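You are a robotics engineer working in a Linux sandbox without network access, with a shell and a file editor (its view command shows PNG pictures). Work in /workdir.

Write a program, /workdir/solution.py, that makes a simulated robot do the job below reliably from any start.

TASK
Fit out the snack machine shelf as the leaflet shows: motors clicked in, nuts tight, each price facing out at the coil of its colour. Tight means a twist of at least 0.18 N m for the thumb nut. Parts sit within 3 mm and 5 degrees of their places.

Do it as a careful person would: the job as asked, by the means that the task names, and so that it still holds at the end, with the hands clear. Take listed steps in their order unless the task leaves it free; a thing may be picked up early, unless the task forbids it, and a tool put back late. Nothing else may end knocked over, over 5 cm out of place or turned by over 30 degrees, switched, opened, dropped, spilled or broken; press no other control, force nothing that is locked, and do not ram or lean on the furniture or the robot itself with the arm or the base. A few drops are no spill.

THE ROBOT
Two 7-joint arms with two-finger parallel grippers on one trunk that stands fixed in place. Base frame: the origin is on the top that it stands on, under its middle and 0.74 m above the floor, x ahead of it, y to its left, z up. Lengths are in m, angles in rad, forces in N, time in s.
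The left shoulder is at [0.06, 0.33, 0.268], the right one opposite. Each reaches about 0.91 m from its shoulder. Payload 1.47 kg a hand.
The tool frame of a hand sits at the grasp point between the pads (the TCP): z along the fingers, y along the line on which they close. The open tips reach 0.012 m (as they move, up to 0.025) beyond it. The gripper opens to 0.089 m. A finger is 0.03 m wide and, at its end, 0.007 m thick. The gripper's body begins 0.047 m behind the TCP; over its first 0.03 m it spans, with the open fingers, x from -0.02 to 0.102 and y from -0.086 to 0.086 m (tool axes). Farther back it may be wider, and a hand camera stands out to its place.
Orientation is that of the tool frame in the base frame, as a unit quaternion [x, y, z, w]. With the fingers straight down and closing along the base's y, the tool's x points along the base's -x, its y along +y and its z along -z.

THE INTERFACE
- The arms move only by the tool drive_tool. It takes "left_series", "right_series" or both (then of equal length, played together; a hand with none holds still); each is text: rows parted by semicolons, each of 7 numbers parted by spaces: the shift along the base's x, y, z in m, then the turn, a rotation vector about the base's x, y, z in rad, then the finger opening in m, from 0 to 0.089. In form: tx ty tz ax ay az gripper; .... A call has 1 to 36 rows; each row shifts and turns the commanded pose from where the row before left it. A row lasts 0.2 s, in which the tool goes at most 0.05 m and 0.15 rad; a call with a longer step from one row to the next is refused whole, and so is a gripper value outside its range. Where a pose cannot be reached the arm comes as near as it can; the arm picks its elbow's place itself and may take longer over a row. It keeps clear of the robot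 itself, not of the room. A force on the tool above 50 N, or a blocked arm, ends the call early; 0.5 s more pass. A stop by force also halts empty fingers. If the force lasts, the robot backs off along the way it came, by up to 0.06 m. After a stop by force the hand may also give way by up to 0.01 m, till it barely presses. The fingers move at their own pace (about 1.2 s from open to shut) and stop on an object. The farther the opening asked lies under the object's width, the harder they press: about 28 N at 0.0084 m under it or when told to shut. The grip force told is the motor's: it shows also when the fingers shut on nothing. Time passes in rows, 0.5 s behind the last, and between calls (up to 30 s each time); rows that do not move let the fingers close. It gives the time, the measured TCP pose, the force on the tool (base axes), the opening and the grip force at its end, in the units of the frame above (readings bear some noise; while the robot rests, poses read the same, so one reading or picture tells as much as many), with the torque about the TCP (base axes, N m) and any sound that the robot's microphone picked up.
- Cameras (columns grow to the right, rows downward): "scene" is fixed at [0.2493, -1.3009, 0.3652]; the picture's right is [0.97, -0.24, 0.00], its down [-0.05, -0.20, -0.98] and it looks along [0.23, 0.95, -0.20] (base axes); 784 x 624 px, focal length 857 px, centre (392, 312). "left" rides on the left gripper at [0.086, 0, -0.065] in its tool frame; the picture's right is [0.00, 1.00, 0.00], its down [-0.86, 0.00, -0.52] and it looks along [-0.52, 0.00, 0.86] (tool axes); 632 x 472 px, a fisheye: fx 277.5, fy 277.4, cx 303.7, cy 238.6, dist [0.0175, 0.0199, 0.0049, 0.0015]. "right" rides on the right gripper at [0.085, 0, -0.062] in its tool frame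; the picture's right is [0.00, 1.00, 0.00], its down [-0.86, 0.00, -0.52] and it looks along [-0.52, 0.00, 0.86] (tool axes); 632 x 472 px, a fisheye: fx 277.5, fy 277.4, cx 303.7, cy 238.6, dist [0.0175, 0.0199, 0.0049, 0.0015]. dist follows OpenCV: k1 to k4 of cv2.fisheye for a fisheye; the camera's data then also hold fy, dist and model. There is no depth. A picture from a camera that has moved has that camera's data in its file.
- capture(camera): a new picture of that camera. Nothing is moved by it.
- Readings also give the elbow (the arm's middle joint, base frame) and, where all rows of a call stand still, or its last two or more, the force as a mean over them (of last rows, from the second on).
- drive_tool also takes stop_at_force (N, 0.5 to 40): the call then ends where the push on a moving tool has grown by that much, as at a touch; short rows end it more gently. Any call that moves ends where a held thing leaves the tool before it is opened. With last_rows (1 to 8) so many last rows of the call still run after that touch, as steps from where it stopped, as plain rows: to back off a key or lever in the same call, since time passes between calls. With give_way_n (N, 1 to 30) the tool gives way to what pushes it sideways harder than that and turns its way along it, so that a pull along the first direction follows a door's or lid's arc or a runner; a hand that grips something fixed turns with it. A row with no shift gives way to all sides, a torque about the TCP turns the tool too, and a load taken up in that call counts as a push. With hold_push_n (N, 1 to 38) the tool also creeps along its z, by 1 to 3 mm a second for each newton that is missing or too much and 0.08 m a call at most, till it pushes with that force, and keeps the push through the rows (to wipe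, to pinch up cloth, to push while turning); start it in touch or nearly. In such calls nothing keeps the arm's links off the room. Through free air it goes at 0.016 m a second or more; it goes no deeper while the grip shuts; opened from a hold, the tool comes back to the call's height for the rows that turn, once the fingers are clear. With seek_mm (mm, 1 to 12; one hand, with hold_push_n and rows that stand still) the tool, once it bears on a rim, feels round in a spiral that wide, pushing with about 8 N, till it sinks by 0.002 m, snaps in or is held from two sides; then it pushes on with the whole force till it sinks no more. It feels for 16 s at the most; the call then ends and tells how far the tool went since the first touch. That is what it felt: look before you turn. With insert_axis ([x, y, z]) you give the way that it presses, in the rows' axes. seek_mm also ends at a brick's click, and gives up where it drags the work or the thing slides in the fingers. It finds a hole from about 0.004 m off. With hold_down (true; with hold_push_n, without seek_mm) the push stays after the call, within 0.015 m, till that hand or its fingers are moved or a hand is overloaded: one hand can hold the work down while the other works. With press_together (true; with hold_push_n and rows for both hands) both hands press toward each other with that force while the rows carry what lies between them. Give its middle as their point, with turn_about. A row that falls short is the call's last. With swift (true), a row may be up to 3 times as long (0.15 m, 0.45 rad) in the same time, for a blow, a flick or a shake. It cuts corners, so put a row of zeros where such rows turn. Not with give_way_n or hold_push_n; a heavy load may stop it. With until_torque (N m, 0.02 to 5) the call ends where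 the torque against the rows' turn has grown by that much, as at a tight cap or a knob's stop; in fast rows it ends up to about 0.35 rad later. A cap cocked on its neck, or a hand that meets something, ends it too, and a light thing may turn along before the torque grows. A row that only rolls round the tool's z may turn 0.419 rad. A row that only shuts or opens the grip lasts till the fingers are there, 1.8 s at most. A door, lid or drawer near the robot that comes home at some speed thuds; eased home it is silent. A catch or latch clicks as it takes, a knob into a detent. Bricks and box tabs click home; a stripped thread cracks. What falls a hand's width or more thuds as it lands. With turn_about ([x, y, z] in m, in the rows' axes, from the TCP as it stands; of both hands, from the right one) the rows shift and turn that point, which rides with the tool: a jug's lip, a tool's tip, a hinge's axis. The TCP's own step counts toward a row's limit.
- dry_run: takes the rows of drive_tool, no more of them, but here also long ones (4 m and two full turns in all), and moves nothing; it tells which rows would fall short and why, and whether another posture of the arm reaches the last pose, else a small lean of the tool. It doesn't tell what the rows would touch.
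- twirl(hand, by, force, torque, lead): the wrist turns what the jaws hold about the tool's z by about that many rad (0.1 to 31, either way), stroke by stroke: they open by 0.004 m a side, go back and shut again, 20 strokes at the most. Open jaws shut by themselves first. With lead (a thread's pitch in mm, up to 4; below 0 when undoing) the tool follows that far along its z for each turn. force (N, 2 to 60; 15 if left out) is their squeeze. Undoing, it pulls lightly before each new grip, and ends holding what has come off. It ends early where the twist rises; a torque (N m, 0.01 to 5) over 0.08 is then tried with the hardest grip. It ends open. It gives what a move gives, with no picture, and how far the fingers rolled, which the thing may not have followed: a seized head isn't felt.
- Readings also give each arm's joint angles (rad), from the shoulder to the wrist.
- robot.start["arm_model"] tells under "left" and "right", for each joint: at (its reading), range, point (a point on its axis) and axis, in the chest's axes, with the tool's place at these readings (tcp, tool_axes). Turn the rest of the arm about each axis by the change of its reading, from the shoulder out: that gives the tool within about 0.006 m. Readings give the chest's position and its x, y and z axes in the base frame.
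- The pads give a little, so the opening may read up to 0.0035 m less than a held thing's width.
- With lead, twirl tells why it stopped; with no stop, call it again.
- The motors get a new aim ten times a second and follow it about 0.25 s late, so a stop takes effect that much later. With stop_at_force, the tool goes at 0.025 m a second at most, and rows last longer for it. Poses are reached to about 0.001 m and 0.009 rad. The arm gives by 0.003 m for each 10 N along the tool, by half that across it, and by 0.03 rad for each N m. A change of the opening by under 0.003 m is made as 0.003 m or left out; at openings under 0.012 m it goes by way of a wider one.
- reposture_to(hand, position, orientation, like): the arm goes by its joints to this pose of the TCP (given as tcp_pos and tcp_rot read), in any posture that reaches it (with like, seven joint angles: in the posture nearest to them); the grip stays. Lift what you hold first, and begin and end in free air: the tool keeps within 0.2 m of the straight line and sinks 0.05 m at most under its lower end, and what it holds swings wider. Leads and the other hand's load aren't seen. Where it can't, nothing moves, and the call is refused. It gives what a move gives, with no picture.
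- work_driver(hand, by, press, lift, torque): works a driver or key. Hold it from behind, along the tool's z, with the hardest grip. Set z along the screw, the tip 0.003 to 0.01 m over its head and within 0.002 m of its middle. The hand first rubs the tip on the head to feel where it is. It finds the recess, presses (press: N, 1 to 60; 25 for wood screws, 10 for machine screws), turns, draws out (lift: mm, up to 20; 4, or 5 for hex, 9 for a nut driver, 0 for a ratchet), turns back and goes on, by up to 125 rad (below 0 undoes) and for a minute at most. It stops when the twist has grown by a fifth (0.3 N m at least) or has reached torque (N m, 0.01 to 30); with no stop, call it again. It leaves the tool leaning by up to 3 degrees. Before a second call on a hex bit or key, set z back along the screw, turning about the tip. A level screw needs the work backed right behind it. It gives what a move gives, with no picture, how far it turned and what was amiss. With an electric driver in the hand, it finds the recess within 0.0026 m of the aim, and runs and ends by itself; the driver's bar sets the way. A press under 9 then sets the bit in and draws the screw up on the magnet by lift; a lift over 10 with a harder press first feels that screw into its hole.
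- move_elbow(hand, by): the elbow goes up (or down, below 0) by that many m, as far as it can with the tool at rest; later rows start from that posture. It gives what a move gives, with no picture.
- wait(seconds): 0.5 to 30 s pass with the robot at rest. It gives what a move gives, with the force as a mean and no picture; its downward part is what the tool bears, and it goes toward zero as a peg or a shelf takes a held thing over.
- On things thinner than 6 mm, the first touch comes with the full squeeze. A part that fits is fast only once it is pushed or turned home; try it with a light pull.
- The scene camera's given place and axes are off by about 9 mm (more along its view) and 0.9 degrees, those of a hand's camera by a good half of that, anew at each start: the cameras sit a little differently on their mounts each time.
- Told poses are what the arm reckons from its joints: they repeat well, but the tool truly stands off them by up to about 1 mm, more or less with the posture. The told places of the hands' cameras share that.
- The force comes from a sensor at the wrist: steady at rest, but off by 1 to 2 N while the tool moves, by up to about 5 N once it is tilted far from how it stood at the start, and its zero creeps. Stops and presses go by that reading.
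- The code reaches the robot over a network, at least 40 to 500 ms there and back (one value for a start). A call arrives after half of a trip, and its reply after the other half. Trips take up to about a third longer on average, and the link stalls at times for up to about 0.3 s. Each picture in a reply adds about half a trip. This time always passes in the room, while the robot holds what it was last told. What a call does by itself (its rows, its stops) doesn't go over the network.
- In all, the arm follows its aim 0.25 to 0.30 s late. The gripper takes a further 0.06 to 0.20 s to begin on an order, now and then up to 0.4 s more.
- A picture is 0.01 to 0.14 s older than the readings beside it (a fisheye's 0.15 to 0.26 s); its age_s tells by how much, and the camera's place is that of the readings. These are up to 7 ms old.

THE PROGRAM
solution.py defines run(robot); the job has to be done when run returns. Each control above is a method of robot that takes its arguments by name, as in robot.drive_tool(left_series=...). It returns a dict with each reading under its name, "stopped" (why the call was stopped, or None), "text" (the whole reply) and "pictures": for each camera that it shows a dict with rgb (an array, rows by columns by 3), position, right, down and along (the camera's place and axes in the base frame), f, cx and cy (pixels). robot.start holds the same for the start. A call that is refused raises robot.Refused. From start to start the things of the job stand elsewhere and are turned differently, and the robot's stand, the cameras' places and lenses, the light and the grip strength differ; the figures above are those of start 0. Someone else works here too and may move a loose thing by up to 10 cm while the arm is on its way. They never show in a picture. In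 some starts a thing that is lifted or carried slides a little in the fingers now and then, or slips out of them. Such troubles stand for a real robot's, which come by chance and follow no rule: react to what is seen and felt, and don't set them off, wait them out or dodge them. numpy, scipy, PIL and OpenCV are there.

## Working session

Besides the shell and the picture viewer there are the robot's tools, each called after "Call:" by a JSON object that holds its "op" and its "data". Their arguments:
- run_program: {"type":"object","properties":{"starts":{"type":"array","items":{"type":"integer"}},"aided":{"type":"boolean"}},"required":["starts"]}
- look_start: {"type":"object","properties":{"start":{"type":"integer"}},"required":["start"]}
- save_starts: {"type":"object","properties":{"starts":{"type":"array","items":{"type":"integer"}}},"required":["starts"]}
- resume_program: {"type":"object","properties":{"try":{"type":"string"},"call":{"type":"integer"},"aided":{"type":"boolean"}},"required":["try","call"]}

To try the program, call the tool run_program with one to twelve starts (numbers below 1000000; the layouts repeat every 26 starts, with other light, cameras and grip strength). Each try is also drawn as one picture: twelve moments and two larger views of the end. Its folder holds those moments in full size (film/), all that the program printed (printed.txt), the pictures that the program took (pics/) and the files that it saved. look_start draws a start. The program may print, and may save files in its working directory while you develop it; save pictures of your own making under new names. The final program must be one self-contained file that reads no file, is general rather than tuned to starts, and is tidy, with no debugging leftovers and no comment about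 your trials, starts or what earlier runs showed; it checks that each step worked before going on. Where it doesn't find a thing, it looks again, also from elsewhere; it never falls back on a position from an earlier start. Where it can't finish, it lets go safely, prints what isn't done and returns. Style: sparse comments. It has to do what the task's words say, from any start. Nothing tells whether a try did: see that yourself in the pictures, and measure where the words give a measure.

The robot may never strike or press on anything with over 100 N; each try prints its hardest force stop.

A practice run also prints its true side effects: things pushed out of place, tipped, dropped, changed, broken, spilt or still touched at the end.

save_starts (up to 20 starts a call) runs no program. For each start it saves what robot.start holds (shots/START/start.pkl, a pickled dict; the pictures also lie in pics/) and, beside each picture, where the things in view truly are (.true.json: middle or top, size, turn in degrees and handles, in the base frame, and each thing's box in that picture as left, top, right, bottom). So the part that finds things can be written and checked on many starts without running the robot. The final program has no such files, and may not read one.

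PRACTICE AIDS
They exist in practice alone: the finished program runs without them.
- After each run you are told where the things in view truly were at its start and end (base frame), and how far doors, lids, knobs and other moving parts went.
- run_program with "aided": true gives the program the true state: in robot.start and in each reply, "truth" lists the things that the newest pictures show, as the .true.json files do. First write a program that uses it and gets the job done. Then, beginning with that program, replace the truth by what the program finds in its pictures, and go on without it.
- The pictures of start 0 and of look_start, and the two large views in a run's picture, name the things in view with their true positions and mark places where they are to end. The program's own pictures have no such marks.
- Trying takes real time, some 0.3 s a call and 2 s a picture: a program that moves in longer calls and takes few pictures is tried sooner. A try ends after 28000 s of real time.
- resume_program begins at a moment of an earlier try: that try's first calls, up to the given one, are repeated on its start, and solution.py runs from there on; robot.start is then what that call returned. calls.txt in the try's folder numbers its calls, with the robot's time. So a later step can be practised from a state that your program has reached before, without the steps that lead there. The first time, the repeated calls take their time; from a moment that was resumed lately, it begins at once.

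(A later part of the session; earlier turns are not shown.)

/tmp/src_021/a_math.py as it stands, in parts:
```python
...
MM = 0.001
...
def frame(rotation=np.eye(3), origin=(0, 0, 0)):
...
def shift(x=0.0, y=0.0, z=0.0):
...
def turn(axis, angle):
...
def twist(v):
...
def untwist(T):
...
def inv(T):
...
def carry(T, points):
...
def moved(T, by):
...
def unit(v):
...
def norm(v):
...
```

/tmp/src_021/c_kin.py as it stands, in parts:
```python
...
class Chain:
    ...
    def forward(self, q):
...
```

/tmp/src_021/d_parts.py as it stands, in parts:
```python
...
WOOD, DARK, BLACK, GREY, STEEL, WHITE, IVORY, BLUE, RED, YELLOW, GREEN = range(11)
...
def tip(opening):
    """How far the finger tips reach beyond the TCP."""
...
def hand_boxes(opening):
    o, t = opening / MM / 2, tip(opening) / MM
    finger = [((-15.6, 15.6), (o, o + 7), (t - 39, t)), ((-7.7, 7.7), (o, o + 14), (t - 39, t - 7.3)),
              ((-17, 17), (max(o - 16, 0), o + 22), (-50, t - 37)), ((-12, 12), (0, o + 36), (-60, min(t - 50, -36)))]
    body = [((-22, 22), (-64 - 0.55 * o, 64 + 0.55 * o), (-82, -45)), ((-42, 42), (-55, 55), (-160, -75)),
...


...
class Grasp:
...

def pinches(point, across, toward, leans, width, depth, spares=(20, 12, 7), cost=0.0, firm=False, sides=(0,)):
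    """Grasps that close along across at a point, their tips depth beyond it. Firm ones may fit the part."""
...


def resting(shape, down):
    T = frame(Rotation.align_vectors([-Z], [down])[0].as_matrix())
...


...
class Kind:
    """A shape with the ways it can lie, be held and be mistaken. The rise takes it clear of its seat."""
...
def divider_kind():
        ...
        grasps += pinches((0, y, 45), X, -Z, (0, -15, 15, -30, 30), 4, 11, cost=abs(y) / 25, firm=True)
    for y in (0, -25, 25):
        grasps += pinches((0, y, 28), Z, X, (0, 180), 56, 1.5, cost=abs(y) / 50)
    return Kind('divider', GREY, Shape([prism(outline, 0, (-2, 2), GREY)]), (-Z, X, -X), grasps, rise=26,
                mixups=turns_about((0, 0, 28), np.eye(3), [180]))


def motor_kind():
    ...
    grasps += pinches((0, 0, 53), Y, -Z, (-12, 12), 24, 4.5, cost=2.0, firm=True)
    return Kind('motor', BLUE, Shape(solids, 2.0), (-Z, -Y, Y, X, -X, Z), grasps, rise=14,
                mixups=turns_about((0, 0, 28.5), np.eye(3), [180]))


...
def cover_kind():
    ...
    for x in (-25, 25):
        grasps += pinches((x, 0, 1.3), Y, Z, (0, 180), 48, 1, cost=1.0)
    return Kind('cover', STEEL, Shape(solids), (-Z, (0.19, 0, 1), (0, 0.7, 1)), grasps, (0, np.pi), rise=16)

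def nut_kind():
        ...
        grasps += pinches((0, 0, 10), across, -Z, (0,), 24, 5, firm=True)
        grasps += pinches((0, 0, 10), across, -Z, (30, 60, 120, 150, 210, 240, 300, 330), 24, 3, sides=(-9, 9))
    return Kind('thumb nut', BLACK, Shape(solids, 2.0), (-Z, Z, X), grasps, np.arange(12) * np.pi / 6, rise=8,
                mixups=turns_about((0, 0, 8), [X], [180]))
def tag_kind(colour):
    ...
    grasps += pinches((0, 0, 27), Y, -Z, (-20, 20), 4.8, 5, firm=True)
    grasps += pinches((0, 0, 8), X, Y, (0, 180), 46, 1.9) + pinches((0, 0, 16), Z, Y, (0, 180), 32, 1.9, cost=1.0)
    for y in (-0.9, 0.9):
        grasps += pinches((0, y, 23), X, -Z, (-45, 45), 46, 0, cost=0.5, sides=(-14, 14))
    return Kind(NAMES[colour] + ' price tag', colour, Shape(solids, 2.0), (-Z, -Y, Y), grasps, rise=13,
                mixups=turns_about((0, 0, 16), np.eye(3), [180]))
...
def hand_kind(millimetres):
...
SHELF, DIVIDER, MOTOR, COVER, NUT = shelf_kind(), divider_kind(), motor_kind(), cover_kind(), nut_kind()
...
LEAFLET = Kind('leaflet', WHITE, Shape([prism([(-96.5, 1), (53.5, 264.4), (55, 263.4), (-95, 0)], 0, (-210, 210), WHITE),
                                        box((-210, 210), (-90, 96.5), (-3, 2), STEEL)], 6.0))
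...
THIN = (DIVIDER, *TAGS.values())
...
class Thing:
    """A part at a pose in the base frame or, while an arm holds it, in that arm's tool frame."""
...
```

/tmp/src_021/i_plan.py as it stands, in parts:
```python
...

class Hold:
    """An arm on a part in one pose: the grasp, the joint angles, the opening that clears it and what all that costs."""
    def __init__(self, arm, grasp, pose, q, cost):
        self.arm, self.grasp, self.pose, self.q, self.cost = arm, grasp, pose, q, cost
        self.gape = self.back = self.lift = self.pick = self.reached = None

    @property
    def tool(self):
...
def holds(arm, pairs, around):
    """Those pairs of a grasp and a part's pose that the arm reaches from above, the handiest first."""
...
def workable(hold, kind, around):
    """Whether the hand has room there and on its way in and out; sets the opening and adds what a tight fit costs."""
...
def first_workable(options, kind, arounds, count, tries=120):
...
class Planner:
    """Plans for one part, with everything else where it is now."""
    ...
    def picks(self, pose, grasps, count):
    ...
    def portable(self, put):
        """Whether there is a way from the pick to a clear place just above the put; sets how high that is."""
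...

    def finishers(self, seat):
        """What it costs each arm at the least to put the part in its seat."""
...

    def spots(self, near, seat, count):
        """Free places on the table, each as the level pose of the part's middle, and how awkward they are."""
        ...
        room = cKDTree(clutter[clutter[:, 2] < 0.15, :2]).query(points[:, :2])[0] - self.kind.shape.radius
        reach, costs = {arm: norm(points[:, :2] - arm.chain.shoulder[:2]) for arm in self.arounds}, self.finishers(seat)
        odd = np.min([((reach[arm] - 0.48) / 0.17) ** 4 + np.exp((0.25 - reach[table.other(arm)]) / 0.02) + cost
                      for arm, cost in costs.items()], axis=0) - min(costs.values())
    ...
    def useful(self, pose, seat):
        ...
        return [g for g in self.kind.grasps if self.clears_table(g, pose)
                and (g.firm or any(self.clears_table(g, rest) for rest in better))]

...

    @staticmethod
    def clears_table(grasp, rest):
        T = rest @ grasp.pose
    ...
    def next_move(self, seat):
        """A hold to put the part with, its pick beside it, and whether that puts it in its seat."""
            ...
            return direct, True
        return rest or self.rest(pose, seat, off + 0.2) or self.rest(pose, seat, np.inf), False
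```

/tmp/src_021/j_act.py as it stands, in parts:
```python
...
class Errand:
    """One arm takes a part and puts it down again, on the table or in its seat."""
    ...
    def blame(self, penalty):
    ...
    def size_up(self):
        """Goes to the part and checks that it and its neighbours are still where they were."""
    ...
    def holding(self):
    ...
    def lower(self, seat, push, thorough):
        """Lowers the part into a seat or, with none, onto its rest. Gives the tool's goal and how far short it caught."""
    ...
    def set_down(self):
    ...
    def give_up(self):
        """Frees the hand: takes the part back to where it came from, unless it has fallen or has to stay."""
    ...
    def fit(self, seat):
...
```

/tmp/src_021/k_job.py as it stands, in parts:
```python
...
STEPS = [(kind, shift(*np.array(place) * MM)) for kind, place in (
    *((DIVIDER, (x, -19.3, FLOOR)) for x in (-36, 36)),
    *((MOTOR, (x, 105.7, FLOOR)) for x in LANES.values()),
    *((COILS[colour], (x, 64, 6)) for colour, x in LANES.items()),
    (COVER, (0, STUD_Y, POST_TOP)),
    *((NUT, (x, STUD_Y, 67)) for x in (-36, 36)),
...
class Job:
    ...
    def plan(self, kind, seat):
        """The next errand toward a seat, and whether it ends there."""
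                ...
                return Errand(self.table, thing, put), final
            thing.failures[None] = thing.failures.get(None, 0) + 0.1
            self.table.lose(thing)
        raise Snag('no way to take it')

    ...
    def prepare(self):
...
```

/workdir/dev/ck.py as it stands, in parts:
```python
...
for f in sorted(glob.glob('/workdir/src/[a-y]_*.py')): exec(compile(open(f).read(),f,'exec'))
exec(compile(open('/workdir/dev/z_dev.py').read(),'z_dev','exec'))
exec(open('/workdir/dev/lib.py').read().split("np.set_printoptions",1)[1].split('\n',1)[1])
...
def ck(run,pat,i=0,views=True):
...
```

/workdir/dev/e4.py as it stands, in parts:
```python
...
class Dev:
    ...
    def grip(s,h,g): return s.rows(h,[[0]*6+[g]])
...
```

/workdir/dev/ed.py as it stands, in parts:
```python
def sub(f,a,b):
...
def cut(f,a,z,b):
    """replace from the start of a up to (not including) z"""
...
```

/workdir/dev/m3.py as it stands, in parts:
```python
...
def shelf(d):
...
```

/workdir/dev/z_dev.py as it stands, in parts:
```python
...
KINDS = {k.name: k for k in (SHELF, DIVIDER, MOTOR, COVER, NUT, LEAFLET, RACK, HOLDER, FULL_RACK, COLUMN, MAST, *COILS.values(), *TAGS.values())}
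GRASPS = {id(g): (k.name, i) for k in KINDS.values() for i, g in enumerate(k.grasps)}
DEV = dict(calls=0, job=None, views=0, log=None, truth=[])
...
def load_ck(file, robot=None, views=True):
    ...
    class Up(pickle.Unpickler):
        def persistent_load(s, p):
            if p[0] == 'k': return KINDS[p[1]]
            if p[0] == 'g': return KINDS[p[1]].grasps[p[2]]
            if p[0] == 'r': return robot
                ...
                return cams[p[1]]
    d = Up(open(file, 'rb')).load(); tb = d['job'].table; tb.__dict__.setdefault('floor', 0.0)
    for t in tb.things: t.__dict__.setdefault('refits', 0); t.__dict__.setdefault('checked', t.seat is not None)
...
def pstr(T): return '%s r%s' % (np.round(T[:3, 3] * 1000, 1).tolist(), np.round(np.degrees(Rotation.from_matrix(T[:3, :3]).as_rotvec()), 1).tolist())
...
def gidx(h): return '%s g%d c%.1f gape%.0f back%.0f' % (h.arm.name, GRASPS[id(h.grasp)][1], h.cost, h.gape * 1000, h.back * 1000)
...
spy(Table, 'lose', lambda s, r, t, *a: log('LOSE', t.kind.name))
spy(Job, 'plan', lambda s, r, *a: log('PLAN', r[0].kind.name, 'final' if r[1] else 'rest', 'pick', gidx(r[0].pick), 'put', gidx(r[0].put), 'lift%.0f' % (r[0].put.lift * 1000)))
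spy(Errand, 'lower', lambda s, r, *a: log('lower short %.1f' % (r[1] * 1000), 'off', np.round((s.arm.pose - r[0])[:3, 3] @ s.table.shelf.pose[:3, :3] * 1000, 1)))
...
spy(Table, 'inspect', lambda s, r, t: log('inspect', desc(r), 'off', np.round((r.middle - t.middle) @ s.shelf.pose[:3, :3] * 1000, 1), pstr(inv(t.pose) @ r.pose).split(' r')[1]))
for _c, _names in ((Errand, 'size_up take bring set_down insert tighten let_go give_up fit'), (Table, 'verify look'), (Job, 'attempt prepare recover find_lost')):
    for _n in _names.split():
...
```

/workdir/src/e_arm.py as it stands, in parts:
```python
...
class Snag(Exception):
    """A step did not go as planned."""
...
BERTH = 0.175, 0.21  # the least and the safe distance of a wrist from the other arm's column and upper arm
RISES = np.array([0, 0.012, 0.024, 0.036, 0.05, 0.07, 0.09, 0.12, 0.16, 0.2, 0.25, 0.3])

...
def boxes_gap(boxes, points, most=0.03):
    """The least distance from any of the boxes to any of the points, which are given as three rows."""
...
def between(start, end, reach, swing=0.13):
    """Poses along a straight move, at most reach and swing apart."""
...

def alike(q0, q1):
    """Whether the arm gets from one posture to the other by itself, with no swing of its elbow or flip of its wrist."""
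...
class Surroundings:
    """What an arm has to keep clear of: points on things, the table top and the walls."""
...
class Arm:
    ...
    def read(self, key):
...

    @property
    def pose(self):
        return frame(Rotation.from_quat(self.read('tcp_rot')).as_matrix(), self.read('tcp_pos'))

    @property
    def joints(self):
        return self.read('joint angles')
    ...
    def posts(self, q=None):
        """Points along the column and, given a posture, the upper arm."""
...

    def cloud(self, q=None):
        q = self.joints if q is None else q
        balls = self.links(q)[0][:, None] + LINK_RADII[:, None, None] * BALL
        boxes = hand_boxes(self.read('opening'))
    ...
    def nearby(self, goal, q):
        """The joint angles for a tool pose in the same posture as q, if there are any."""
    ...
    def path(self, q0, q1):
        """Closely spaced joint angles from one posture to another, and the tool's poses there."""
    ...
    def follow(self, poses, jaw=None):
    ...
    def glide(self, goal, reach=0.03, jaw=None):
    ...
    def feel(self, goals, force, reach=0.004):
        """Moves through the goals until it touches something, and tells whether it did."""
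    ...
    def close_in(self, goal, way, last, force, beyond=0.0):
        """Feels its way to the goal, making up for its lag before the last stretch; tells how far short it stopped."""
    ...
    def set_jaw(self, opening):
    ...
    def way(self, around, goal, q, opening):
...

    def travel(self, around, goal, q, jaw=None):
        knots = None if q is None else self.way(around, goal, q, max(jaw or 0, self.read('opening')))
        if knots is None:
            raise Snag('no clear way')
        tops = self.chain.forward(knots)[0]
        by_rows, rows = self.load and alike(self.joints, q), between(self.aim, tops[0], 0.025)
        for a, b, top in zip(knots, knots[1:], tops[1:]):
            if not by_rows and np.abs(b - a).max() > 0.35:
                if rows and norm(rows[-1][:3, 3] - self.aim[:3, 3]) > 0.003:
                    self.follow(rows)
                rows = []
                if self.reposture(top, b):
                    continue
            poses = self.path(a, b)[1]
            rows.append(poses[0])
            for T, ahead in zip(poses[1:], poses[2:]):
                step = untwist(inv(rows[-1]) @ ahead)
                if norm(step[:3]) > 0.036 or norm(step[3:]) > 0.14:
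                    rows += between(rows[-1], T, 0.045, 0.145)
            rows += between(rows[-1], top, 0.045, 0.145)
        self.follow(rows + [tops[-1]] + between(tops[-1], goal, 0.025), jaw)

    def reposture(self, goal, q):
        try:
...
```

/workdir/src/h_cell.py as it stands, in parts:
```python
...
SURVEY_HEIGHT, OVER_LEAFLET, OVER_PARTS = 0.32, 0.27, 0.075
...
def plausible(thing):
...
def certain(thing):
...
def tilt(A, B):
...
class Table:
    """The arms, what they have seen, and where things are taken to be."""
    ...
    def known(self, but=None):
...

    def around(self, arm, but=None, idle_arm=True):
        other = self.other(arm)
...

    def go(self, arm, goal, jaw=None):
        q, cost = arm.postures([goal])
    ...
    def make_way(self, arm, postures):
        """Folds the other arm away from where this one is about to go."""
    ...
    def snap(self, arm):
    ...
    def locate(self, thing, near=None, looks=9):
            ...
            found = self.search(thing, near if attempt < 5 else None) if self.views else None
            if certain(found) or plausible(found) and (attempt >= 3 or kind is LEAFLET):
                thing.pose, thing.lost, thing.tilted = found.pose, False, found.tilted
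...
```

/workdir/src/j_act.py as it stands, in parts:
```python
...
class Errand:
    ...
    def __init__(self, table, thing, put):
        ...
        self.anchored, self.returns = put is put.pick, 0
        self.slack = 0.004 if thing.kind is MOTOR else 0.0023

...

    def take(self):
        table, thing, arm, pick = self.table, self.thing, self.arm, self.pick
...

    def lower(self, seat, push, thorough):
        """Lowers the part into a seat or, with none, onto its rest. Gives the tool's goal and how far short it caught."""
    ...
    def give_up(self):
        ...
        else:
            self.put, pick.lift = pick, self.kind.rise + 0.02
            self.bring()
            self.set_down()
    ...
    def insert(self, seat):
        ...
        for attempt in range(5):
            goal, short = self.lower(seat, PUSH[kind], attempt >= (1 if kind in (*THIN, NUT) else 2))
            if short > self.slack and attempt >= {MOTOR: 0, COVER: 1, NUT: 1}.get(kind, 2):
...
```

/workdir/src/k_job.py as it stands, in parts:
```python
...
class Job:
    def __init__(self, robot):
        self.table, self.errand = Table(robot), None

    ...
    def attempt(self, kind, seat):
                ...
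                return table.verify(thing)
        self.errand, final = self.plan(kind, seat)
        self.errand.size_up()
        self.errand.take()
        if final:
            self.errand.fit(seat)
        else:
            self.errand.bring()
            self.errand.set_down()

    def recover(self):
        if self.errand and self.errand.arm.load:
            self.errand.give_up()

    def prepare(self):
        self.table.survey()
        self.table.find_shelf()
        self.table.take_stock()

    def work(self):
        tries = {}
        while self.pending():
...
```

View /workdir/runs/021_start32/pics/341_right.png

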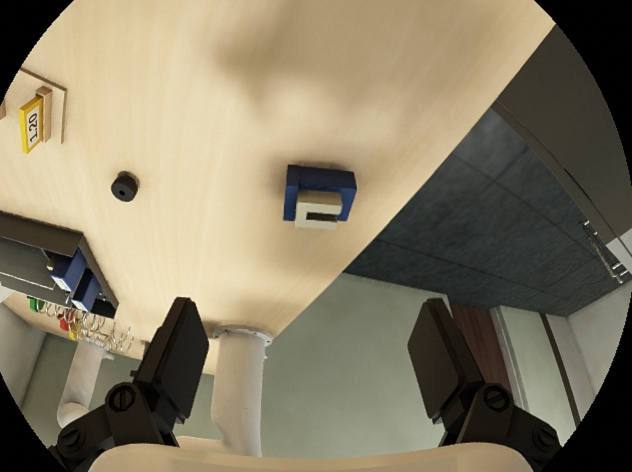

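```bash
cd /workdir && python3 - <<'E'
exec(open('/workdir/dev/ed.py').read())
sub('d_parts.py',"    return Kind('motor', BLUE,","    grasps += pinches((0, -7, 32), X, -Z, (30, 45, 60), 40, 8, (24, 14, 8), cost=0.3)\n    return Kind('motor', BLUE,")
sub('k_job.py',"""            thing.failures[None] = thing.failures.get(None, 0) + 0.1
            self.table.lose(thing)
""","""        for thing in loose:
            thing.failures[None] = thing.failures.get(None, 0) + 0.1
            self.table.lose(thing)
""")
E
cat > dev/t18.py <<'E'
exec(open('/workdir/dev/ck.py').read())
DEV['echo']=False
rng=np.random.default_rng(1)
for name in sys.argv[1:]:
    kind=KINDS[name]; step=[i for i,(k,s) in enumerate(STEPS) if k is kind][0]
    job=ck('021_start35','*_try%02d'%step,views=False); tb=job.table
    seat=tb.shelf.pose@STEPS[step][1]; th=[t for t in tb.parts if t.kind is kind and t.seat is None][0]; th.lost=False
    for ri,rest in enumerate(kind.rests):
        out=[]
        for k in range(2):
            spot=Planner(tb,th).spots(np.array([.4,-.4,0]),seat,30)[rng.integers(30)][0]
            th.pose=spot@turn(Z,rng.uniform(0,6.3))@moved(rest,carry(rest,kind.shape.middle)*(-1,-1,0)); ch=[]; t0=time.time()
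            for _ in range(5):
                put,final=Planner(tb,th).next_move(seat)
                if not put: ch.append('NONE'); break
                ch.append('%s%s%d:%.0f'%('F' if final else 'r',put.arm.name[0],GRASPS[id(put.grasp)][1],put.cost)+('' if final else '>%.0f'%np.degrees(tilt(put.pose,seat))))
                if final: break
                th.pose=put.pose
            out.append(' '.join(ch)+' (%.0fs)'%(time.time()-t0))
        print(name,ri,'tilt%.0f'%np.degrees(tilt(rest,seat)),' | '.join(out),flush=True)
E
export OMP_NUM_THREADS=1; (timeout 560 python3 dev/t18.py motor cover "thumb nut" "red price tag" > /tmp/a.txt 2>&1 & timeout 560 python3 dev/t18.py divider "green coil" > /tmp/b.txt 2>&1; wait); cat /tmp/a.txt /tmp/b.txt
```

```text
motor 0 tilt0 Fr0:4 (0s) | Fr1:5 (1s)
motor 1 tilt90 rr43:8>0 Fr0:4 (15s) | rr43:8>0 Fr0:4 (16s)
motor 2 tilt90 rr14:16>90 rr178:9>0 Fr1:5 (15s) | rr14:16>90 rr178:10>0 Fr0:4 (19s)
motor 3 tilt90 rr139:10>0 Fr0:5 (13s) | rr139:11>0 Fr0:5 (13s)
motor 4 tilt90 rr106:9>0 Fr1:4 (14s) | rl113:18>90 rl106:10>0 Fr1:4 (21s)
motor 5 tilt180 rr130:20>90 rr139:10>0 Fr1:4 (19s) | rr34:17>90 rr43:9>0 Fr1:5 (16s)
cover 0 tilt0 Fr11:3 (1s) | Fr11:4 (2s)
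cover 1 tilt169 NONE (6s) | NONE (9s)
cover 2 tilt145 NONE (0s) | NONE (5s)
thumb nut 0 tilt0 Fr137:2 (1s) | Fr137:2 (1s)
thumb nut 1 tilt180 NONE (0s) | NONE (0s)
thumb nut 2 tilt90 NONE (7s) | NONE (9s)
red price tag 0 tilt0 Fr1:2 (0s) | Fr1:4 (1s)
red price tag 1 tilt90 NONE (6s) | NONE (5s)
red price tag 2 tilt90 NONE (5s) | NONE (4s)
divider 0 tilt0 Fr0:2 (1s) | Fr1:5 (2s)
divider 1 tilt90 NONE (5s) | NONE (3s)
divider 2 tilt90 NONE (3s) | NONE (6s)
green coil 0 tilt0 Fr76:6 (1s) | Fr76:7 (1s)
green coil 1 tilt45 Fr78:8 (1s) | Fr76:7 (1s)
green coil 2 tilt90 rl84:17>0 Fr77:6 (14s) | rr84:15>0 Fr76:6 (14s)
green coil 3 tilt135 rr135:23>45 Fr78:8 (9s) | rl90:18>45 Fr78:9 (8s)
green coil 4 tilt180 rl46:24>90 rl84:15>0 Fr77:6 (23s) | rr47:25>90 rr84:15>0 Fr76:6 (26s)
green coil 5 tilt135 rr63:18>45 Fr74:8 (7s) | rl63:17>45 Fr72:10 (8s)
green coil 6 tilt90 Fr72:14 (14s) | rl67:16>45 Fr77:8 (9s)
green coil 7 tilt45 Fr74:8 (1s) | Fr75:8 (1s)
```

```bash
cd /workdir && for r in runs/01[0-9]_* runs/02*; do [ -f $r/log.txt ] || continue; n=$(grep -c "PLAN" $r/log.txt); e=$(grep END $r/log.txt | cut -d' ' -f2,6); s=$(awk '/PLAN/{k=$5" "$6} /  \. .*(slipped|left the|leaves|thud)/{print "  ["k"@"$1"]"}' $r/log.txt | uniq | head -4 | tr -d '\n'); echo "$(basename $r) plans=$n $e $s"; done; awk '$1==148' runs/021_start32/log.txt | cut -c1-250
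```

```text
016_start0 plans=10 t127 0 
016_start20 plans=4 t361 2 
017_start0 plans=0 t54 0 
017_start2 plans=3 t388 1 
017_start20 plans=9 t714 3   [motor rest@263]
017_start3 plans=21 t1364 14 
017_start5 plans=19 t1070 14 
017_start6 plans=21 t1467 10   [thumb nut@481]
020_start1 plans=19 t1250 14 
020_start10 plans=11 t782 4 
020_start12 plans=20 t1436 14 
020_start4 plans=19 t1311 14 
020_start7 plans=20 t1370 14   [motor rest@199]
020_start8 plans=19 t1396 14   [divider final@73]
021_start32 plans=7 t596 4   [motor rest@148]
021_start35 plans=17 t1257 14 
021_start36 plans=19 t1356 14   [green price@478]
021_start39 plans=0 t159 0 
021_start40 plans=23 t1120 6   [yellow coil@292]  [yellow coil@471]  [yellow coil@511]
021_start41 plans=16 t1159 14 
148 t309 c82   . repos r 1r  [383.7, -603.7, 113.2] F [0.7, -1.6, -0.8] op 0.0  stopped (right hand): the held thing left the tool; the commanded pose is now the measured one 
148 t314 c82 SNAG in bring stopped (right hand): the held thing left the tool; the commanded pose is now the measured one
148 t314 c82 ATTEMPT 2 motor
```

```bash
cd /workdir && for x in "017_start20 263" "017_start6 481" "020_start7 199" "020_start8 73" "021_start32 148" "021_start36 478" "021_start40 292"; do set -- $x; echo "== $x"; awk -v c=$2 '$1>=c-3 && $1<=c+9' runs/$1/log.txt | grep -v "snap \(left\|right\)" | cut -c1-190 | head -14; done
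```

```text
== 017_start20 263
260 t567 c79   . drive l 13r {'stop_at_force': 5} [179.0, -124.0, 37.3] F [-0.1, 0.5, 0.0] op 63.6   
261 t570 c80   . drive l 1r  [179.1, -123.8, 37.3] F [0.0, 0.4, 0.0] op 40.0   
262 t572 c80   . drive l 4r  [178.7, -123.5, 48.8] F [0.0, 0.3, -1.3] op 40.0   
263 t574 c80   . drive l 2r  [179.1, -123.5, 85.2] F [0.3, 0.1, 0.0] op 28.9  stopped in row 2 (left hand): the held thing left the tool; the commanded pose is now the measured one 
263 t576 c80 SNAG in bring stopped in row 2 (left hand): the held thing left the tool; the commanded pose is now the measured one
263 t576 c80 ATTEMPT 3 motor
264 t577 c80 LOSE motor
265 t577 c80   . drive l 2r  [178.8, -123.3, 115.4] F [-0.2, 0.3, -0.1] op 52.0   
266 t578 c80   . repos l 1r  [149.8, -129.8, 161.2] F [0.2, 0.2, 0.2] op 63.6   
267 t581 c80   . drive l 2r  [149.9, -129.8, 161.0] F [0.2, 0.2, 0.1] op 88.8   
269 t584 c81 search motor m551 l18 e0.77 c0.84 x291  ERR [0.0, 1.0, -1.0] yaw0 tilt 90/90
270 t584 c81   . drive r 7r  [380.2, -329.2, 439.5] F [-0.7, -0.5, 1.0] op 64.4   
271 t588 c81   . repos l 1r  [161.7, -141.2, 112.5] F [0.1, 0.1, 0.5] op 88.8   
272 t591 c81   . drive l 2r  [161.8, -141.3, 112.7] F [0.1, 0.1, 0.5] op 88.8   
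== 017_start6 481
479 t1227 c95   . drive l 4r  [334.9, -193.1, 142.0] F [1.6, 0.6, -20.9] op 25.9   
479 t1229 c95 SNAG in bring the arm fell short
479 t1229 c95 ATTEMPT 10 thumb nut
481 t1231 c95   . drive l 4r  [335.9, -196.5, 157.7] F [-0.1, 0.1, -0.2] op 0.0  stopped in row 4 (left hand): the held thing left the tool; the commanded pose is now the measured one 
481 t1232 c95 SNAG in bring stopped in row 4 (left hand): the held thing left the tool; the commanded pose is now the measured one
481 t1232 c95 ATTEMPT 10 thumb nut
482 t1234 c95 LOSE thumb nut
483 t1234 c95   . drive l 2r  [335.8, -196.3, 187.0] F [-0.2, 0.0, -0.2] op 44.3   
484 t1235 c95   . drive l 5r  [333.7, -193.3, 168.2] F [-0.1, 0.0, 0.1] op 88.8   
486 t1239 c96 search thumb nut m216 l21 e0.59 c0.81 x97  ERR [0.0, 0.0, -1.0] yaw-165 tilt 0/0
487 t1239 c96   . repos l 1r  [346.8, -212.3, 156.7] F [-0.3, -0.1, -0.2] op 88.8   
488 t1244 c96   . drive l 2r  [346.8, -212.3, 156.5] F [-0.2, 0.0, -0.2] op 88.8   
490 t1246 c96 search thumb nut m414 l71 e0.42 c0.82 x200  ERR [1.0, -1.0, -1.0] yaw-161 tilt 0/0
== 020_start7 199
196 t416 c99   . drive r 13r {'stop_at_force': 5} [228.1, -384.0, 40.8] F [-0.2, 0.2, -0.6] op 64.5   
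197 t419 c99   . drive r 1r  [227.9, -383.8, 40.7] F [-0.4, 0.3, -0.1] op 39.9   
198 t421 c99   . drive r 4r {'stop_at_force': 14} [228.2, -383.7, 52.4] F [-0.4, 0.2, -1.7] op 39.9   
199 t423 c100   . drive r 14r  [295.5, -419.6, 92.0] F [0.1, 0.3, -0.5] op 6.7  stopped in row 5 (right hand): the held thing left the tool; the commanded pose is now the measured one 
199 t424 c100 SNAG in bring stopped in row 5 (right hand): the held thing left the tool; the commanded pose is now the measured one
199 t424 c100 ATTEMPT 4 motor
200 t426 c100 LOSE motor
201 t426 c100   . drive r 2r  [295.2, -419.7, 122.3] F [-0.1, 0.2, -0.6] op 46.0   
202 t427 c100   . drive r 7r  [342.1, -447.5, 160.4] F [-0.6, 0.5, -0.4] op 88.8   
204 t431 c100 search motor m381 l90 e0.50 c0.78 x309  ERR [0.0, -0.0, -1.0] yaw-2 tilt 90/90
204 t431 c102 PLAN motor rest pick right g34 c0.5 gape64 back85 put right g34 c16.3 gape64 back85 lift24
205 t431 c102   . drive r 10r  [267.0, -359.0, 114.1] F [0.1, 0.2, -0.6] op 64.0   
207 t438 c103 refit True motor [0.0, -0.0, 0.3] [ 0.1  0.7 -0. ] ERR [1.0, 0.0, -1.0] yaw-2 tilt 90/90
208 t438 c103   . drive r 1r  [267.1, -359.0, 114.1] F [0.1, 0.1, -0.6] op 64.0   
== 020_start8 73
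70 t169 c52   . drive l 13r {'stop_at_force': 5} [476.9, 132.9, 65.6] F [-0.2, 0.2, 0.8] op 23.6   
71 t172 c52   . drive l 1r  [477.2, 133.0, 65.8] F [0.0, 0.4, 0.3] op 4.0   
72 t174 c52   . drive l 3r {'stop_at_force': 14} [476.4, 133.1, 78.2] F [-0.3, 0.4, 0.0] op 4.0   
73 t176 c52   . drive l 19r  [487.2, 90.2, 134.8] F [-0.1, 0.4, 0.4] op 0.0  stopped in row 5 (left hand): the held thing left the tool; the commanded pose is now the measured one 
73 t177 c52 SNAG in bring stopped in row 5 (left hand): the held thing left the tool; the commanded pose is now the measured one
73 t177 c52 ATTEMPT 0 divider
74 t179 c52 LOSE divider
75 t179 c52   . drive l 2r  [486.4, 90.7, 164.3] F [0.1, 0.1, 0.1] op 23.9   
76 t180 c53   . drive l 5r  [483.8, 78.6, 168.0] F [-0.6, 0.2, 0.2] op 88.7   
78 t185 c59 search divider m522 l9 e0.67 c0.71 x426 TILTED ERR [-70.0, -284.0, 20.0] yaw22 tilt 108/0
79 t185 c59   . repos l 1r  [407.3, -146.1, 173.3] F [-0.3, 0.4, -0.1] op 88.7   
80 t194 c59   . drive l 2r  [407.6, -146.0, 174.0] F [0.0, 0.3, 0.2] op 88.7   
82 t196 c65 search divider m419 l67 e0.66 c0.22 x642  ERR [0.0, 0.0, -0.0] yaw-1 tilt 0/0
82 t196 c66 PLAN divider final pick left g0 c0.1 gape24 back85 put left g0 c1.7 gape24 back85 lift52
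== 021_start32 148
145 t305 c82   . drive r 1r  [378.6, -344.5, 37.1] F [-0.4, -1.1, -1.1] op 40.0   
146 t307 c82   . drive r 3r {'stop_at_force': 14} [378.1, -344.6, 49.3] F [-0.6, -1.4, -2.7] op 40.0   
147 t308 c82   . drive r 2r  [378.4, -344.9, 85.7] F [-0.8, -1.0, -2.6] op 40.0   
148 t309 c82   . repos r 1r  [383.7, -603.7, 113.2] F [0.7, -1.6, -0.8] op 0.0  stopped (right hand): the held thing left the tool; the commanded pose is now the measured one 
148 t314 c82 SNAG in bring stopped (right hand): the held thing left the tool; the commanded pose is now the measured one
148 t314 c82 ATTEMPT 2 motor
149 t315 c82 LOSE motor
150 t315 c82   . drive r 2r  [383.6, -603.4, 143.4] F [1.2, -1.6, -0.6] op 47.5   
151 t316 c82   . repos r 1r  [390.0, -625.1, 160.6] F [0.2, -0.6, -0.8] op 63.7   
152 t318 c82   . drive r 2r  [389.8, -625.8, 160.7] F [0.2, -0.8, -0.7] op 88.3   
154 t320 c83 search motor m108 l23 e0.26 c0.20 x508  ERR [14.0, -21.0, 9.0] yaw-94 tilt 0/90
155 t320 c83   . repos r 1r  [432.2, -562.5, 160.9] F [-0.1, -0.4, -0.6] op 88.3   
156 t324 c83   . drive r 2r  [432.0, -562.7, 160.8] F [-0.2, -0.3, -0.5] op 88.3   
== 021_start36 478
475 t1281 c117   . drive r 12r {'stop_at_force': 5} [352.2, -566.1, 48.8] F [0.0, 0.1, 0.5] op 24.8   
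476 t1284 c117   . drive r 1r  [352.3, -566.2, 48.8] F [0.0, 0.2, 0.4] op 5.1   
477 t1286 c117   . drive r 3r {'stop_at_force': 14} [351.7, -565.7, 60.8] F [0.2, 0.0, 0.3] op 4.9   
478 t1287 c117   . drive r 36r  [369.3, -551.1, 111.3] F [0.2, 0.4, 0.4] op 0.0  stopped in row 6 (right hand): the held thing left the tool; the commanded pose is now the measured one 
478 t1289 c117 SNAG in bring stopped in row 6 (right hand): the held thing left the tool; the commanded pose is now the measured one
478 t1289 c117 ATTEMPT 13 green price tag
479 t1290 c117 LOSE green price tag
480 t1290 c117   . drive r 2r  [368.9, -550.8, 141.8] F [0.2, 0.3, 0.4] op 24.8   
481 t1291 c117   . drive r 5r  [361.8, -554.4, 167.6] F [0.0, 0.2, 0.2] op 88.8   
483 t1295 c118 search green price tag m138 l1 e0.80 c0.81 x86  ERR [0.0, -1.0, -0.0] yaw0 tilt 0/0
484 t1295 c118   . repos r 1r  [359.3, -563.2, 110.1] F [-0.6, -0.1, 0.7] op 88.8   
485 t1298 c118   . drive r 2r  [359.1, -563.1, 109.9] F [-0.8, 0.0, 0.7] op 88.8   
487 t1300 c119 search green price tag m450 l8 e0.77 c0.84 x190  ERR [0.0, -1.0, -0.0] yaw0 tilt 0/0
== 021_start40 292
289 t642 c120   . drive r 13r {'stop_at_force': 5} [193.4, 112.9, 71.3] F [-0.4, -0.3, 0.1] op 17.9   
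290 t646 c120   . drive r 1r  [193.4, 112.9, 71.3] F [-0.4, -0.2, 0.2] op 3.9   
291 t647 c120   . drive r 3r {'stop_at_force': 14} [193.3, 112.7, 82.7] F [-0.3, -0.4, -0.5] op 3.9   
292 t649 c120   . drive r 16r  [219.8, 98.2, 137.9] F [-0.4, -0.4, 0.3] op 0.0  stopped in row 4 (right hand): the held thing left the tool; the commanded pose is now the measured one 
292 t650 c120 SNAG in bring stopped in row 4 (right hand): the held thing left the tool; the commanded pose is now the measured one
292 t650 c120 ATTEMPT 6 yellow coil
293 t652 c120 LOSE yellow coil
294 t652 c120   . drive r 2r  [220.0, 97.9, 168.2] F [-0.3, -0.5, 0.2] op 17.9   
295 t653 c120   . drive r 5r  [214.7, 78.1, 167.9] F [-0.3, -0.2, 0.2] op 88.3   
297 t658 c121 search yellow coil m361 l174 e0.63 c0.77 x806  ERR [0.0, -0.0, 0.0] yaw-0 tilt 135/135
297 t658 c123 PLAN yellow coil rest pick left g69 c1.3 gape18 back85 put left g69 c20.9 gape18 back85 lift24
298 t658 c124   . repos r 1r  [310.7, -263.5, 330.4] F [0.0, -0.6, 0.7] op 88.3   
299 t664 c124   . drive r 2r  [310.5, -263.0, 330.2] F [-0.4, -0.3, 0.0] op 88.3   
300 t665 c124   . repos l 1r  [147.6, 93.8, 150.7] F [0.9, 0.3, 0.0] op 49.9   
```

```bash
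cd /workdir && grep -B3 -A3 "has moved" runs/01[6-9]*/log.txt runs/02*/log.txt | grep "LOSE\|moved\|PLAN" | cut -c6-130 | head -40; cat src/f_view.py | sed -n 1,400p | grep -n "def \|^class " 
```

```text
017_start5/log.txt:408 t1002 c81 SNAG in size_up something has moved
017_start5/log.txt-408 t1002 c82 PLAN yellow price tag final pick right g1 c0.1 gape25 back85 put right g1 c1.4 gape17 back85
020_start10/log.txt-242 t568 c99 LOSE motor
020_start10/log.txt:242 t568 c99 SNAG in size_up something has moved
020_start10/log.txt-242 t568 c111 PLAN motor rest pick right g92 c3.8 gape64 back45 put right g92 c14.2 gape64 back85 lift24
020_start12/log.txt:488 t1387 c136 SNAG in size_up something has moved
020_start12/log.txt-488 t1387 c136 PLAN green price tag final pick right g5 c1.0 gape25 back85 put right g5 c2.6 gape17 back8
020_start7/log.txt-225 t476 c110 LOSE motor
020_start7/log.txt:225 t476 c110 SNAG in size_up something has moved
020_start7/log.txt-225 t476 c118 PLAN motor rest pick right g92 c1.8 gape64 back85 put right g92 c8.3 gape64 back85 lift24
020_start8/log.txt:174 t403 c84 SNAG in size_up something has moved
020_start8/log.txt-174 t403 c84 PLAN motor final pick right g1 c1.4 gape44 back85 put right g1 c3.5 gape44 back85 lift52
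021_start40/log.txt-143 t318 c87 LOSE motor
021_start40/log.txt:143 t318 c87 SNAG in size_up something has moved
021_start40/log.txt-143 t318 c96 PLAN motor rest pick right g92 c1.8 gape64 back85 put right g92 c8.7 gape64 back85 lift24
021_start40/log.txt:429 t930 c145 SNAG in size_up something has moved
021_start40/log.txt-429 t930 c147 PLAN yellow coil rest pick left g35 c2.1 gape18 back85 put left g35 c8.7 gape18 back85 lift
021_start40/log.txt-521 t1118 c167 LOSE green coil
021_start40/log.txt:521 t1118 c167 SNAG in size_up something has moved
8:class Camera:
11:    def __init__(self, picture):
25:    def mount(self):
28:    def spread(self, angle):
32:    def project(self, P):
36:    def cells(self, pixels):
42:    def cast(self, solids, T, grown=0.0):
61:    def hand(self, opening):
70:class View:
71:    def __init__(self, camera, picture, arm, other_hand):
80:    def tool(self):
84:    def pose(self):
87:    def origin(self, holder):
93:    def seen(self, thing):
97:    def weight(kind, T):
101:    def scenery(self, things, hand=True):
119:    def edges_near(self, pixels, along, reach):
144:def outline(view, shape, T, depth):
162:class Sighting:
165:    def __init__(self, thing, view, depth):
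170:    def measure(self, reach):
185:    def support(self):
193:def sight(thing, view, things):
197:def fit(sightings, freedom, reaches, views=(), cameras=()):
235:def finger_sighting(view):
245:def centre_on_fingers(camera, views):
```

```bash
cd /workdir && python3 - <<'E'
exec(open('/workdir/dev/ed.py').read())
# fingers with their chamfer
sub('d_parts.py',"""    finger = [((-15.6, 15.6), (o, o + 7), (t - 39, t)), ((-7.7, 7.7), (o, o + 14), (t - 39, t - 7.3)),
""","""    finger = [((-15.6, 15.6), (o, o + 7), (t - 39, t - 2)), ((-13.6, 13.6), (o, o + 7), (t - 2, t)),
              ((-7.7, 7.7), (o, o + 14), (t - 39, t - 7.3)),
""")
sub('d_parts.py',"""    for y in (0, -25, 25):
        grasps += pinches((0, y, 28), Z, X, (0, 180), 56, 1.5, cost=abs(y) / 50)
""","""    for y in (0, -25, 25, -48, 48):
        grasps += pinches((0, y, 28), Z, X, (0, 180), 56, 1.6, cost=abs(y) / 50)
""")
sub('d_parts.py',"""        grasps += pinches((x, 0, 1.3), Y, Z, (0, 180), 48, 1, cost=1.0)
""","""        grasps += pinches((x, 0, 1.3), Y, Z, (0, -30, 30), 48, 5, cost=1.0)
""")
sub('d_parts.py',"""        grasps += pinches((0, 0, 10), across, -Z, (30, 60, 120, 150, 210, 240, 300, 330), 24, 3, sides=(-9, 9))
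""","""        grasps += pinches((0, 0, 10.2), across, -Z, (-45, 45), 24, 0) + pinches((0, 0, 7.8), across, -Z, (-145, 145), 24, 0)
""")
sub('d_parts.py',"""    grasps += pinches((0, 0, 8), X, Y, (0, 180), 46, 1.9) + pinches((0, 0, 16), Z, Y, (0, 180), 32, 1.9, cost=1.0)
    for y in (-0.9, 0.9):
        grasps += pinches((0, y, 23), X, -Z, (-45, 45), 46, 0, cost=0.5, sides=(-14, 14))
""","""    grasps += pinches((0, 0, 10), X, Y, (0, 180), 46, 2) + pinches((0, 0, 16), Z, Y, (0, 180), 32, 2, cost=1.0)
""")
cut('d_parts.py',"def pinches(","def resting(",'''def pinches(point, across, toward, leans, width, depth, spares=(20, 12, 7), cost=0.0, firm=False):
    """Grasps that close along across at a point, their tips depth beyond it. Firm ones may fit the part."""
    found = []
    for lean, sense in itertools.product(np.radians(leans), (1, -1)):
        axes = np.c_[np.cross(sense * across, toward), sense * across, toward]
        pose = shift(*np.array(point) * MM) @ turn(across, lean) @ frame(axes)
        found.append(Grasp(pose @ shift(0, 0, depth * MM - tip(width * MM)), width,
                           [np.clip(width + s, 12.5, 88) for s in spares], cost + firm * 2 * abs(lean), firm))
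    return found


''')
# short repostures
cut('e_arm.py',"    def travel(self","    def reposture(self",'''    def travel(self, around, goal, q, jaw=None):
        knots = None if q is None else self.way(around, goal, q, max(jaw or 0, self.read('opening')))
        if knots is None:
            raise Snag('no clear way')
        tops = self.chain.forward(knots)[0]
        by_rows, rows = self.load and alike(self.joints, q), between(self.aim, tops[0], 0.025)
        for first, last in zip(knots, knots[1:]):
            by_joints = not by_rows and np.abs(last - first).max() > 0.35
            stops = np.linspace(first, last, 2 + int(by_joints * (np.abs(last - first) / STRIDES).max()))
            for a, b in zip(stops, stops[1:]):
                poses = self.path(a, b)[1]
                if by_joints:
                    if rows and norm(untwist(inv(self.aim) @ rows[-1]) * (1, 1, 1, 0.1, 0.1, 0.1)) > 0.003:
                        self.follow(rows)
                    rows = []
                    if self.reposture(poses[-1], b):
                        continue
                rows += thinned(poses)
        self.follow(rows + [tops[-1]] + between(tops[-1], goal, 0.025), jaw)

''')
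sub('e_arm.py',"def alike(q0, q1):",'''def thinned(poses):
    """As few of some closely spaced poses as will do for rows."""
    rows = [poses[0]]
    for T, ahead in zip(poses[1:], poses[2:]):
        step = untwist(inv(rows[-1]) @ ahead)
        if norm(step[:3]) > 0.036 or norm(step[3:]) > 0.14:
            rows += between(rows[-1], T, 0.045, 0.145)
    return rows + between(rows[-1], poses[-1], 0.045, 0.145)


def alike(q0, q1):''')
sub('e_arm.py',"RISES = np.array(","STRIDES = np.array([0.7, 0.6, 0.7, 0.7, 1.0, 1.0, 1.8])  # over longer ones the robot may pick a way of its own\nRISES = np.array(")
sub('e_arm.py',"""    def cloud(self, q=None):
        q = self.joints if q is None else q
""","""    def cloud(self, q):
""")
# surroundings with the other arm in a planned hold
cut('h_cell.py',"    def around(self","    def go(self",'''    def around(self, arm, but=None, idle_arm=True, hold=None):
        """The other arm counts as it stands, or in a planned hold, or not at all."""
        other = self.other(arm)
        clouds = [t.cloud for t in self.known(but) if t.arm is not arm and t is not arm.column]
        q = hold.q if hold else other.joints if idle_arm else None
        if q is not None:
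            clouds += [other.cloud(q), (hold or other).hand.cloud]
        floor = max(self.floor, OVER_PARTS * any(t.lost for t in self.parts))
        return Surroundings(np.vstack(clouds), arm.column.cloud, floor, self.walls, other.posts(q))

''')
sub('h_cell.py',"if certain(found) or plausible(found) and (attempt >= 3 or kind is LEAFLET):",
 "if certain(found) or plausible(found) and attempt >= 3 or found and kind is LEAFLET and found.merit > 2000:")
# planner
sub('i_plan.py',"""        self.gape = self.back = self.lift = self.pick = self.reached = None
""","""        self.gape = self.back = self.lift = self.pick = self.reached = self.onward = None
        self.home = self
""")
sub('i_plan.py',"""    @property
    def poised(self):""","""    @property
    def hand(self):
        return Thing(hand_kind(round(self.grasp.width / MM)), self.tool)

    @property
    def poised(self):""")
cut('i_plan.py',"    def finishers(self","    def spots(self",'''    def seatings(self, arm, seat, count):
        """The handiest holds in which an arm puts the part in its seat."""
        pairs = [(g, seat @ twin, g.cost + self.thing.failures.get((arm, g), 0))
                 for g in self.kind.grasps if g.firm for twin in self.kind.twins[:2]]
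        return first_workable(holds(arm, pairs, self.arounds[arm]), self.kind, self.arounds, count)

''')
sub('i_plan.py',"""        reach, costs = {arm: norm(points[:, :2] - arm.chain.shoulder[:2]) for arm in self.arounds}, self.finishers(seat)
""","""        reach = {arm: norm(points[:, :2] - arm.chain.shoulder[:2]) for arm in self.arounds}
        costs = {arm: min((put.cost for put in self.seatings(arm, seat, 3)), default=30) for arm in self.arounds}
""")
sub('i_plan.py',"and (g.firm or any(self.clears_table(g, rest) for rest in better))]","and (g.firm or self.kind in THIN or any(self.clears_table(g, rest) for rest in better))]")
sub('i_plan.py',"""    @staticmethod
    def clears_table(""",'''    def meetings(self, pick, put):
        """Pairs of holds in mid-air, where the arm of the pick holds the part out to that of the put."""
        giver = carry(inv(put.tool) @ put.pose @ inv(pick.pose), pick.hand.cloud)
        room = boxes_gap(hand_boxes(put.grasp.gapes[-1]), giver.T, 0.02)
        giving, taking = pick.grasp.pose[:3, 2], put.grasp.pose[:3, 2]
        if room < 0.004 or not -0.7 < giving @ taking < 0.7:
            return []
        across = unit(put.arm.chain.shoulder - pick.arm.chain.shoulder)
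        level = frame(Rotation.align_vectors([-Z, across], [unit(giving + taking), unit(giving - taking)])[0].as_matrix())
        poses = [shift(*place) @ turn(Z, yaw) @ level @ shift(*-self.kind.shape.middle) for place in MEETING_PLACES for yaw in (-0.6, 0, 0.6)]
        gives, takes = ({id(hold.pose): hold for hold in holds(arm, [(grasp, pose, cost) for pose in poses], self.arounds[arm])}
                        for arm, grasp, cost in ((pick.arm, pick.grasp, pick.cost), (put.arm, put.grasp, put.cost + 6 * np.exp(-room / 0.006))))
        return [(gives[key], takes[key], pick, put) for key in gives if key in takes]

    def handover(self, pose, seat):
        """The best way to hold the part out to the other arm, which takes it onward to its seat."""
        puts = {arm: self.seatings(self.table.other(arm), seat, 14) for arm in self.arounds}
        options = [option for pick in self.picks(pose, self.kind.grasps, 8) for put in puts[pick.arm] for option in self.meetings(pick, put)]
        upright = moved(self.kind.rests[0], self.kind.shape.middle * (-1, -1, 0))
        for give, take, pick, put in sorted(options, key=lambda option: option[0].cost + option[1].cost)[:80]:
            give.pick, give.onward, put.pick = pick, put, take
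            if all(workable(a, self.kind, self.table.around(a.arm, self.thing, hold=b)) for a, b in ((take, give), (give, take))) \\
                    and self.portable(give) and self.portable(put):
                homes = self.puts([(take, spot @ upright, odd) for spot, odd in self.spots(pose[:3, 3], seat, 200)])
                take.home = next(iter(first_workable(homes, self.kind, self.arounds, 3)), None)
                if take.home:
                    return give
        return None

    @staticmethod
    def clears_table(''')
sub('i_plan.py',"        return rest or self.rest(pose, seat, off + 0.2) or self.rest(pose, seat, np.inf), False",
"        return rest or self.handover(pose, seat) or self.rest(pose, seat, off + 0.2) or self.rest(pose, seat, np.inf), False")
sub('i_plan.py',"class Hold:","MEETING_PLACES = list(itertools.product((0.25, 0.34, 0.43), (-0.08, 0.02), (0.17, 0.25)))\n\n\nclass Hold:")
# acting
sub('j_act.py',"""        self.slack = 0.004""","""        self.patience = 1 if thing.kind in (*THIN, NUT) else 2
        self.slack = 0.004""")
cut('j_act.py',"    def take(self):","    def lower(self",'''    def grip(self):
        """Closes the fingers on the part; if they miss it, backs off. Tells whether they have it."""
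        arm, pick = self.arm, self.pick
        arm.set_jaw(pick.gape)
        if arm.close_in(pick.tool, pick.tool[:3, 2], 0.02, 5) < 0.0025:
            arm.set_jaw(0.0)
            if self.holding():
                return True
        self.blame(2)
        arm.set_jaw(max(pick.gape, min(arm.read('opening') + 0.006, 0.089)))
        arm.glide(pick.poised, 0.015)
        return False

    def take(self):
        table, thing, arm, pick = self.table, self.thing, self.arm, self.pick
        thing.haunts, arm.sounds = [thing.pose, self.put.pose], ''
        if not self.grip():
            table.lose(thing)
            raise Snag('the grasp missed')
        off = untwist(inv(arm.pose) @ pick.tool) * (1, 0, 1, 0, 1, 0)
        thing.pose, thing.arm, thing.tilted, arm.load = twist(off) @ inv(pick.grasp.pose), arm, False, thing
        if not self.anchored and arm.feel([moved(arm.aim, 0.012 * Z)], 14):
            self.blame(4)
            self.anchored = True
            raise Snag('it is stuck')

    def take_over(self, giver):
        """Takes the part out of the other hand."""
        table, thing, arm, pick = self.table, self.thing, self.arm, self.pick
        table.gauge_load(table.snap(giver.arm))
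        giver.arm.glide(pick.pose @ inv(thing.pose), 0.015)
        giver.blame(1)
        self.blame(1)
        arm.travel(table.around(arm), pick.poised, arm.nearby(pick.poised, pick.q), pick.gape)
        if not (giver.holding() and self.grip()):
            raise Snag('the handover missed')
        thing.pose, thing.arm, giver.arm.load, arm.load = inv(pick.grasp.pose), arm, None, thing
        thing.haunts, self.patience = thing.haunts[:1] + [self.put.pose], 0
        giver.withdraw()
        table.make_way(arm, [self.put.q])

    def bring(self):
        arm, put = self.arm, self.put
        self.blame(1)
        arm.travel(self.table.around(arm), put.hover, arm.nearby(put.hover, put.q))
        self.blame(-1)

    def let_go(self, pose):
        self.thing.pose, self.thing.arm, self.arm.load = pose, None, None
        self.withdraw()

    def withdraw(self):
        arm = self.arm
        arm.set_jaw(max(self.put.gape, min(arm.read('opening'), 0.089)))
        arm.follow(between(arm.aim, arm.aim @ shift(0, 0, -0.015), 0.005)
                   + between(arm.aim @ shift(0, 0, -0.015), arm.aim @ shift(0, 0, -self.put.back), 0.02))
        arm.set_jaw(max(self.put.gape, 0.05))

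''')
sub('j_act.py',"            self.put, pick.lift = pick, self.kind.rise + 0.02\n","            self.put, pick.home.lift = pick.home, self.kind.rise + 0.02\n")
sub('j_act.py',"attempt >= (1 if kind in (*THIN, NUT) else 2))","attempt >= self.patience)")
sub('k_job.py',"self.table, self.errand = Table(robot), None","self.table, self.errands = Table(robot), []")
cut('k_job.py',"        self.errand, final = self.plan","    def prepare(self",'''        errand, final = self.plan(kind, seat)
        self.errands = [errand]
        errand.size_up()
        errand.take()
        if final:
            return errand.fit(seat)
        errand.bring()
        if not errand.put.onward:
            return errand.set_down()
        taker = Errand(table, errand.thing, errand.put.onward)
        self.errands.append(taker)
        taker.take_over(errand)
        taker.fit(seat)

    def recover(self):
        for errand in self.errands:
            if errand.arm.load:
                errand.give_up()

''')
sub('/workdir/dev/z_dev.py',"return KINDS[p[1]].grasps[p[2]]","return KINDS[p[1]].grasps[min(p[2], len(KINDS[p[1]].grasps) - 1)]")
sub('/workdir/dev/z_dev.py',"tb.__dict__.setdefault('floor', 0.0)","tb.__dict__.setdefault('floor', 0.0); d['job'].__dict__.setdefault('errands', [])")
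sub('/workdir/dev/z_dev.py',"'size_up take bring","'size_up take take_over bring")
sub('/workdir/dev/z_dev.py',"'lift%.0f' % (r[0].put.lift * 1000)))","'lift%.0f' % (r[0].put.lift * 1000), 'ONWARD %s %s' % (gidx(r[0].put.onward), pstr(r[0].put.pose)) if r[0].put.onward else ''))")
sub('/workdir/dev/t18.py',"                if final: break","                if put.onward: ch.append('H%d:%.0f/%.0f'%(GRASPS[id(put.onward.grasp)][1],put.onward.pick.cost,put.onward.cost))\n                if final or put.onward: break")
E
grep -n "\.cloud()" src/*.py dev/sim.py; export OMP_NUM_THREADS=1; (timeout 560 python3 dev/t18.py "thumb nut" "red price tag" > /tmp/a.txt 2>&1 & timeout 560 python3 dev/t18.py divider cover > /tmp/b.txt 2>&1; wait); cat /tmp/a.txt /tmp/b.txt
```

```text
thumb nut 0 tilt0 Fr11:1 (1s) | Fr41:2 (1s)
thumb nut 1 tilt180 NONE (13s) | rr18:36>180 NONE (21s)
thumb nut 2 tilt90 NONE (7s) | NONE (8s)
red price tag 0 tilt0 Fr1:2 (0s) | Fr1:3 (0s)
red price tag 1 tilt90 rr8:2>45 H0:5/2 (3s) | rr9:15>90 rr9:15>90 rr9:15>90 rr9:15>90 rr8:3>45 H0:5/2 (27s)
red price tag 2 tilt90 rr7:3>45 H1:4/1 (3s) | rr7:2>45 H1:4/1 (3s)
divider 0 tilt0 Fr0:2 (1s) | Fr1:5 (2s)
divider 1 tilt90 rl76:3>45 H10:3/1 (18s) | rr61:14>90 rr77:3>47 H5:3/1 (95s)
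divider 2 tilt90 rr62:15>90 rr79:3>47 H4:3/1 (118s) | rl78:3>45 H10:3/1 (21s)
cover 0 tilt0 Fr2:3 (1s) | Fr2:3 (1s)
cover 1 tilt169 rr30:4>90 H17:8/3 (6s) | rr30:6>90 H17:8/3 (7s)
cover 2 tilt145 NONE (7s) | NONE (8s)
```

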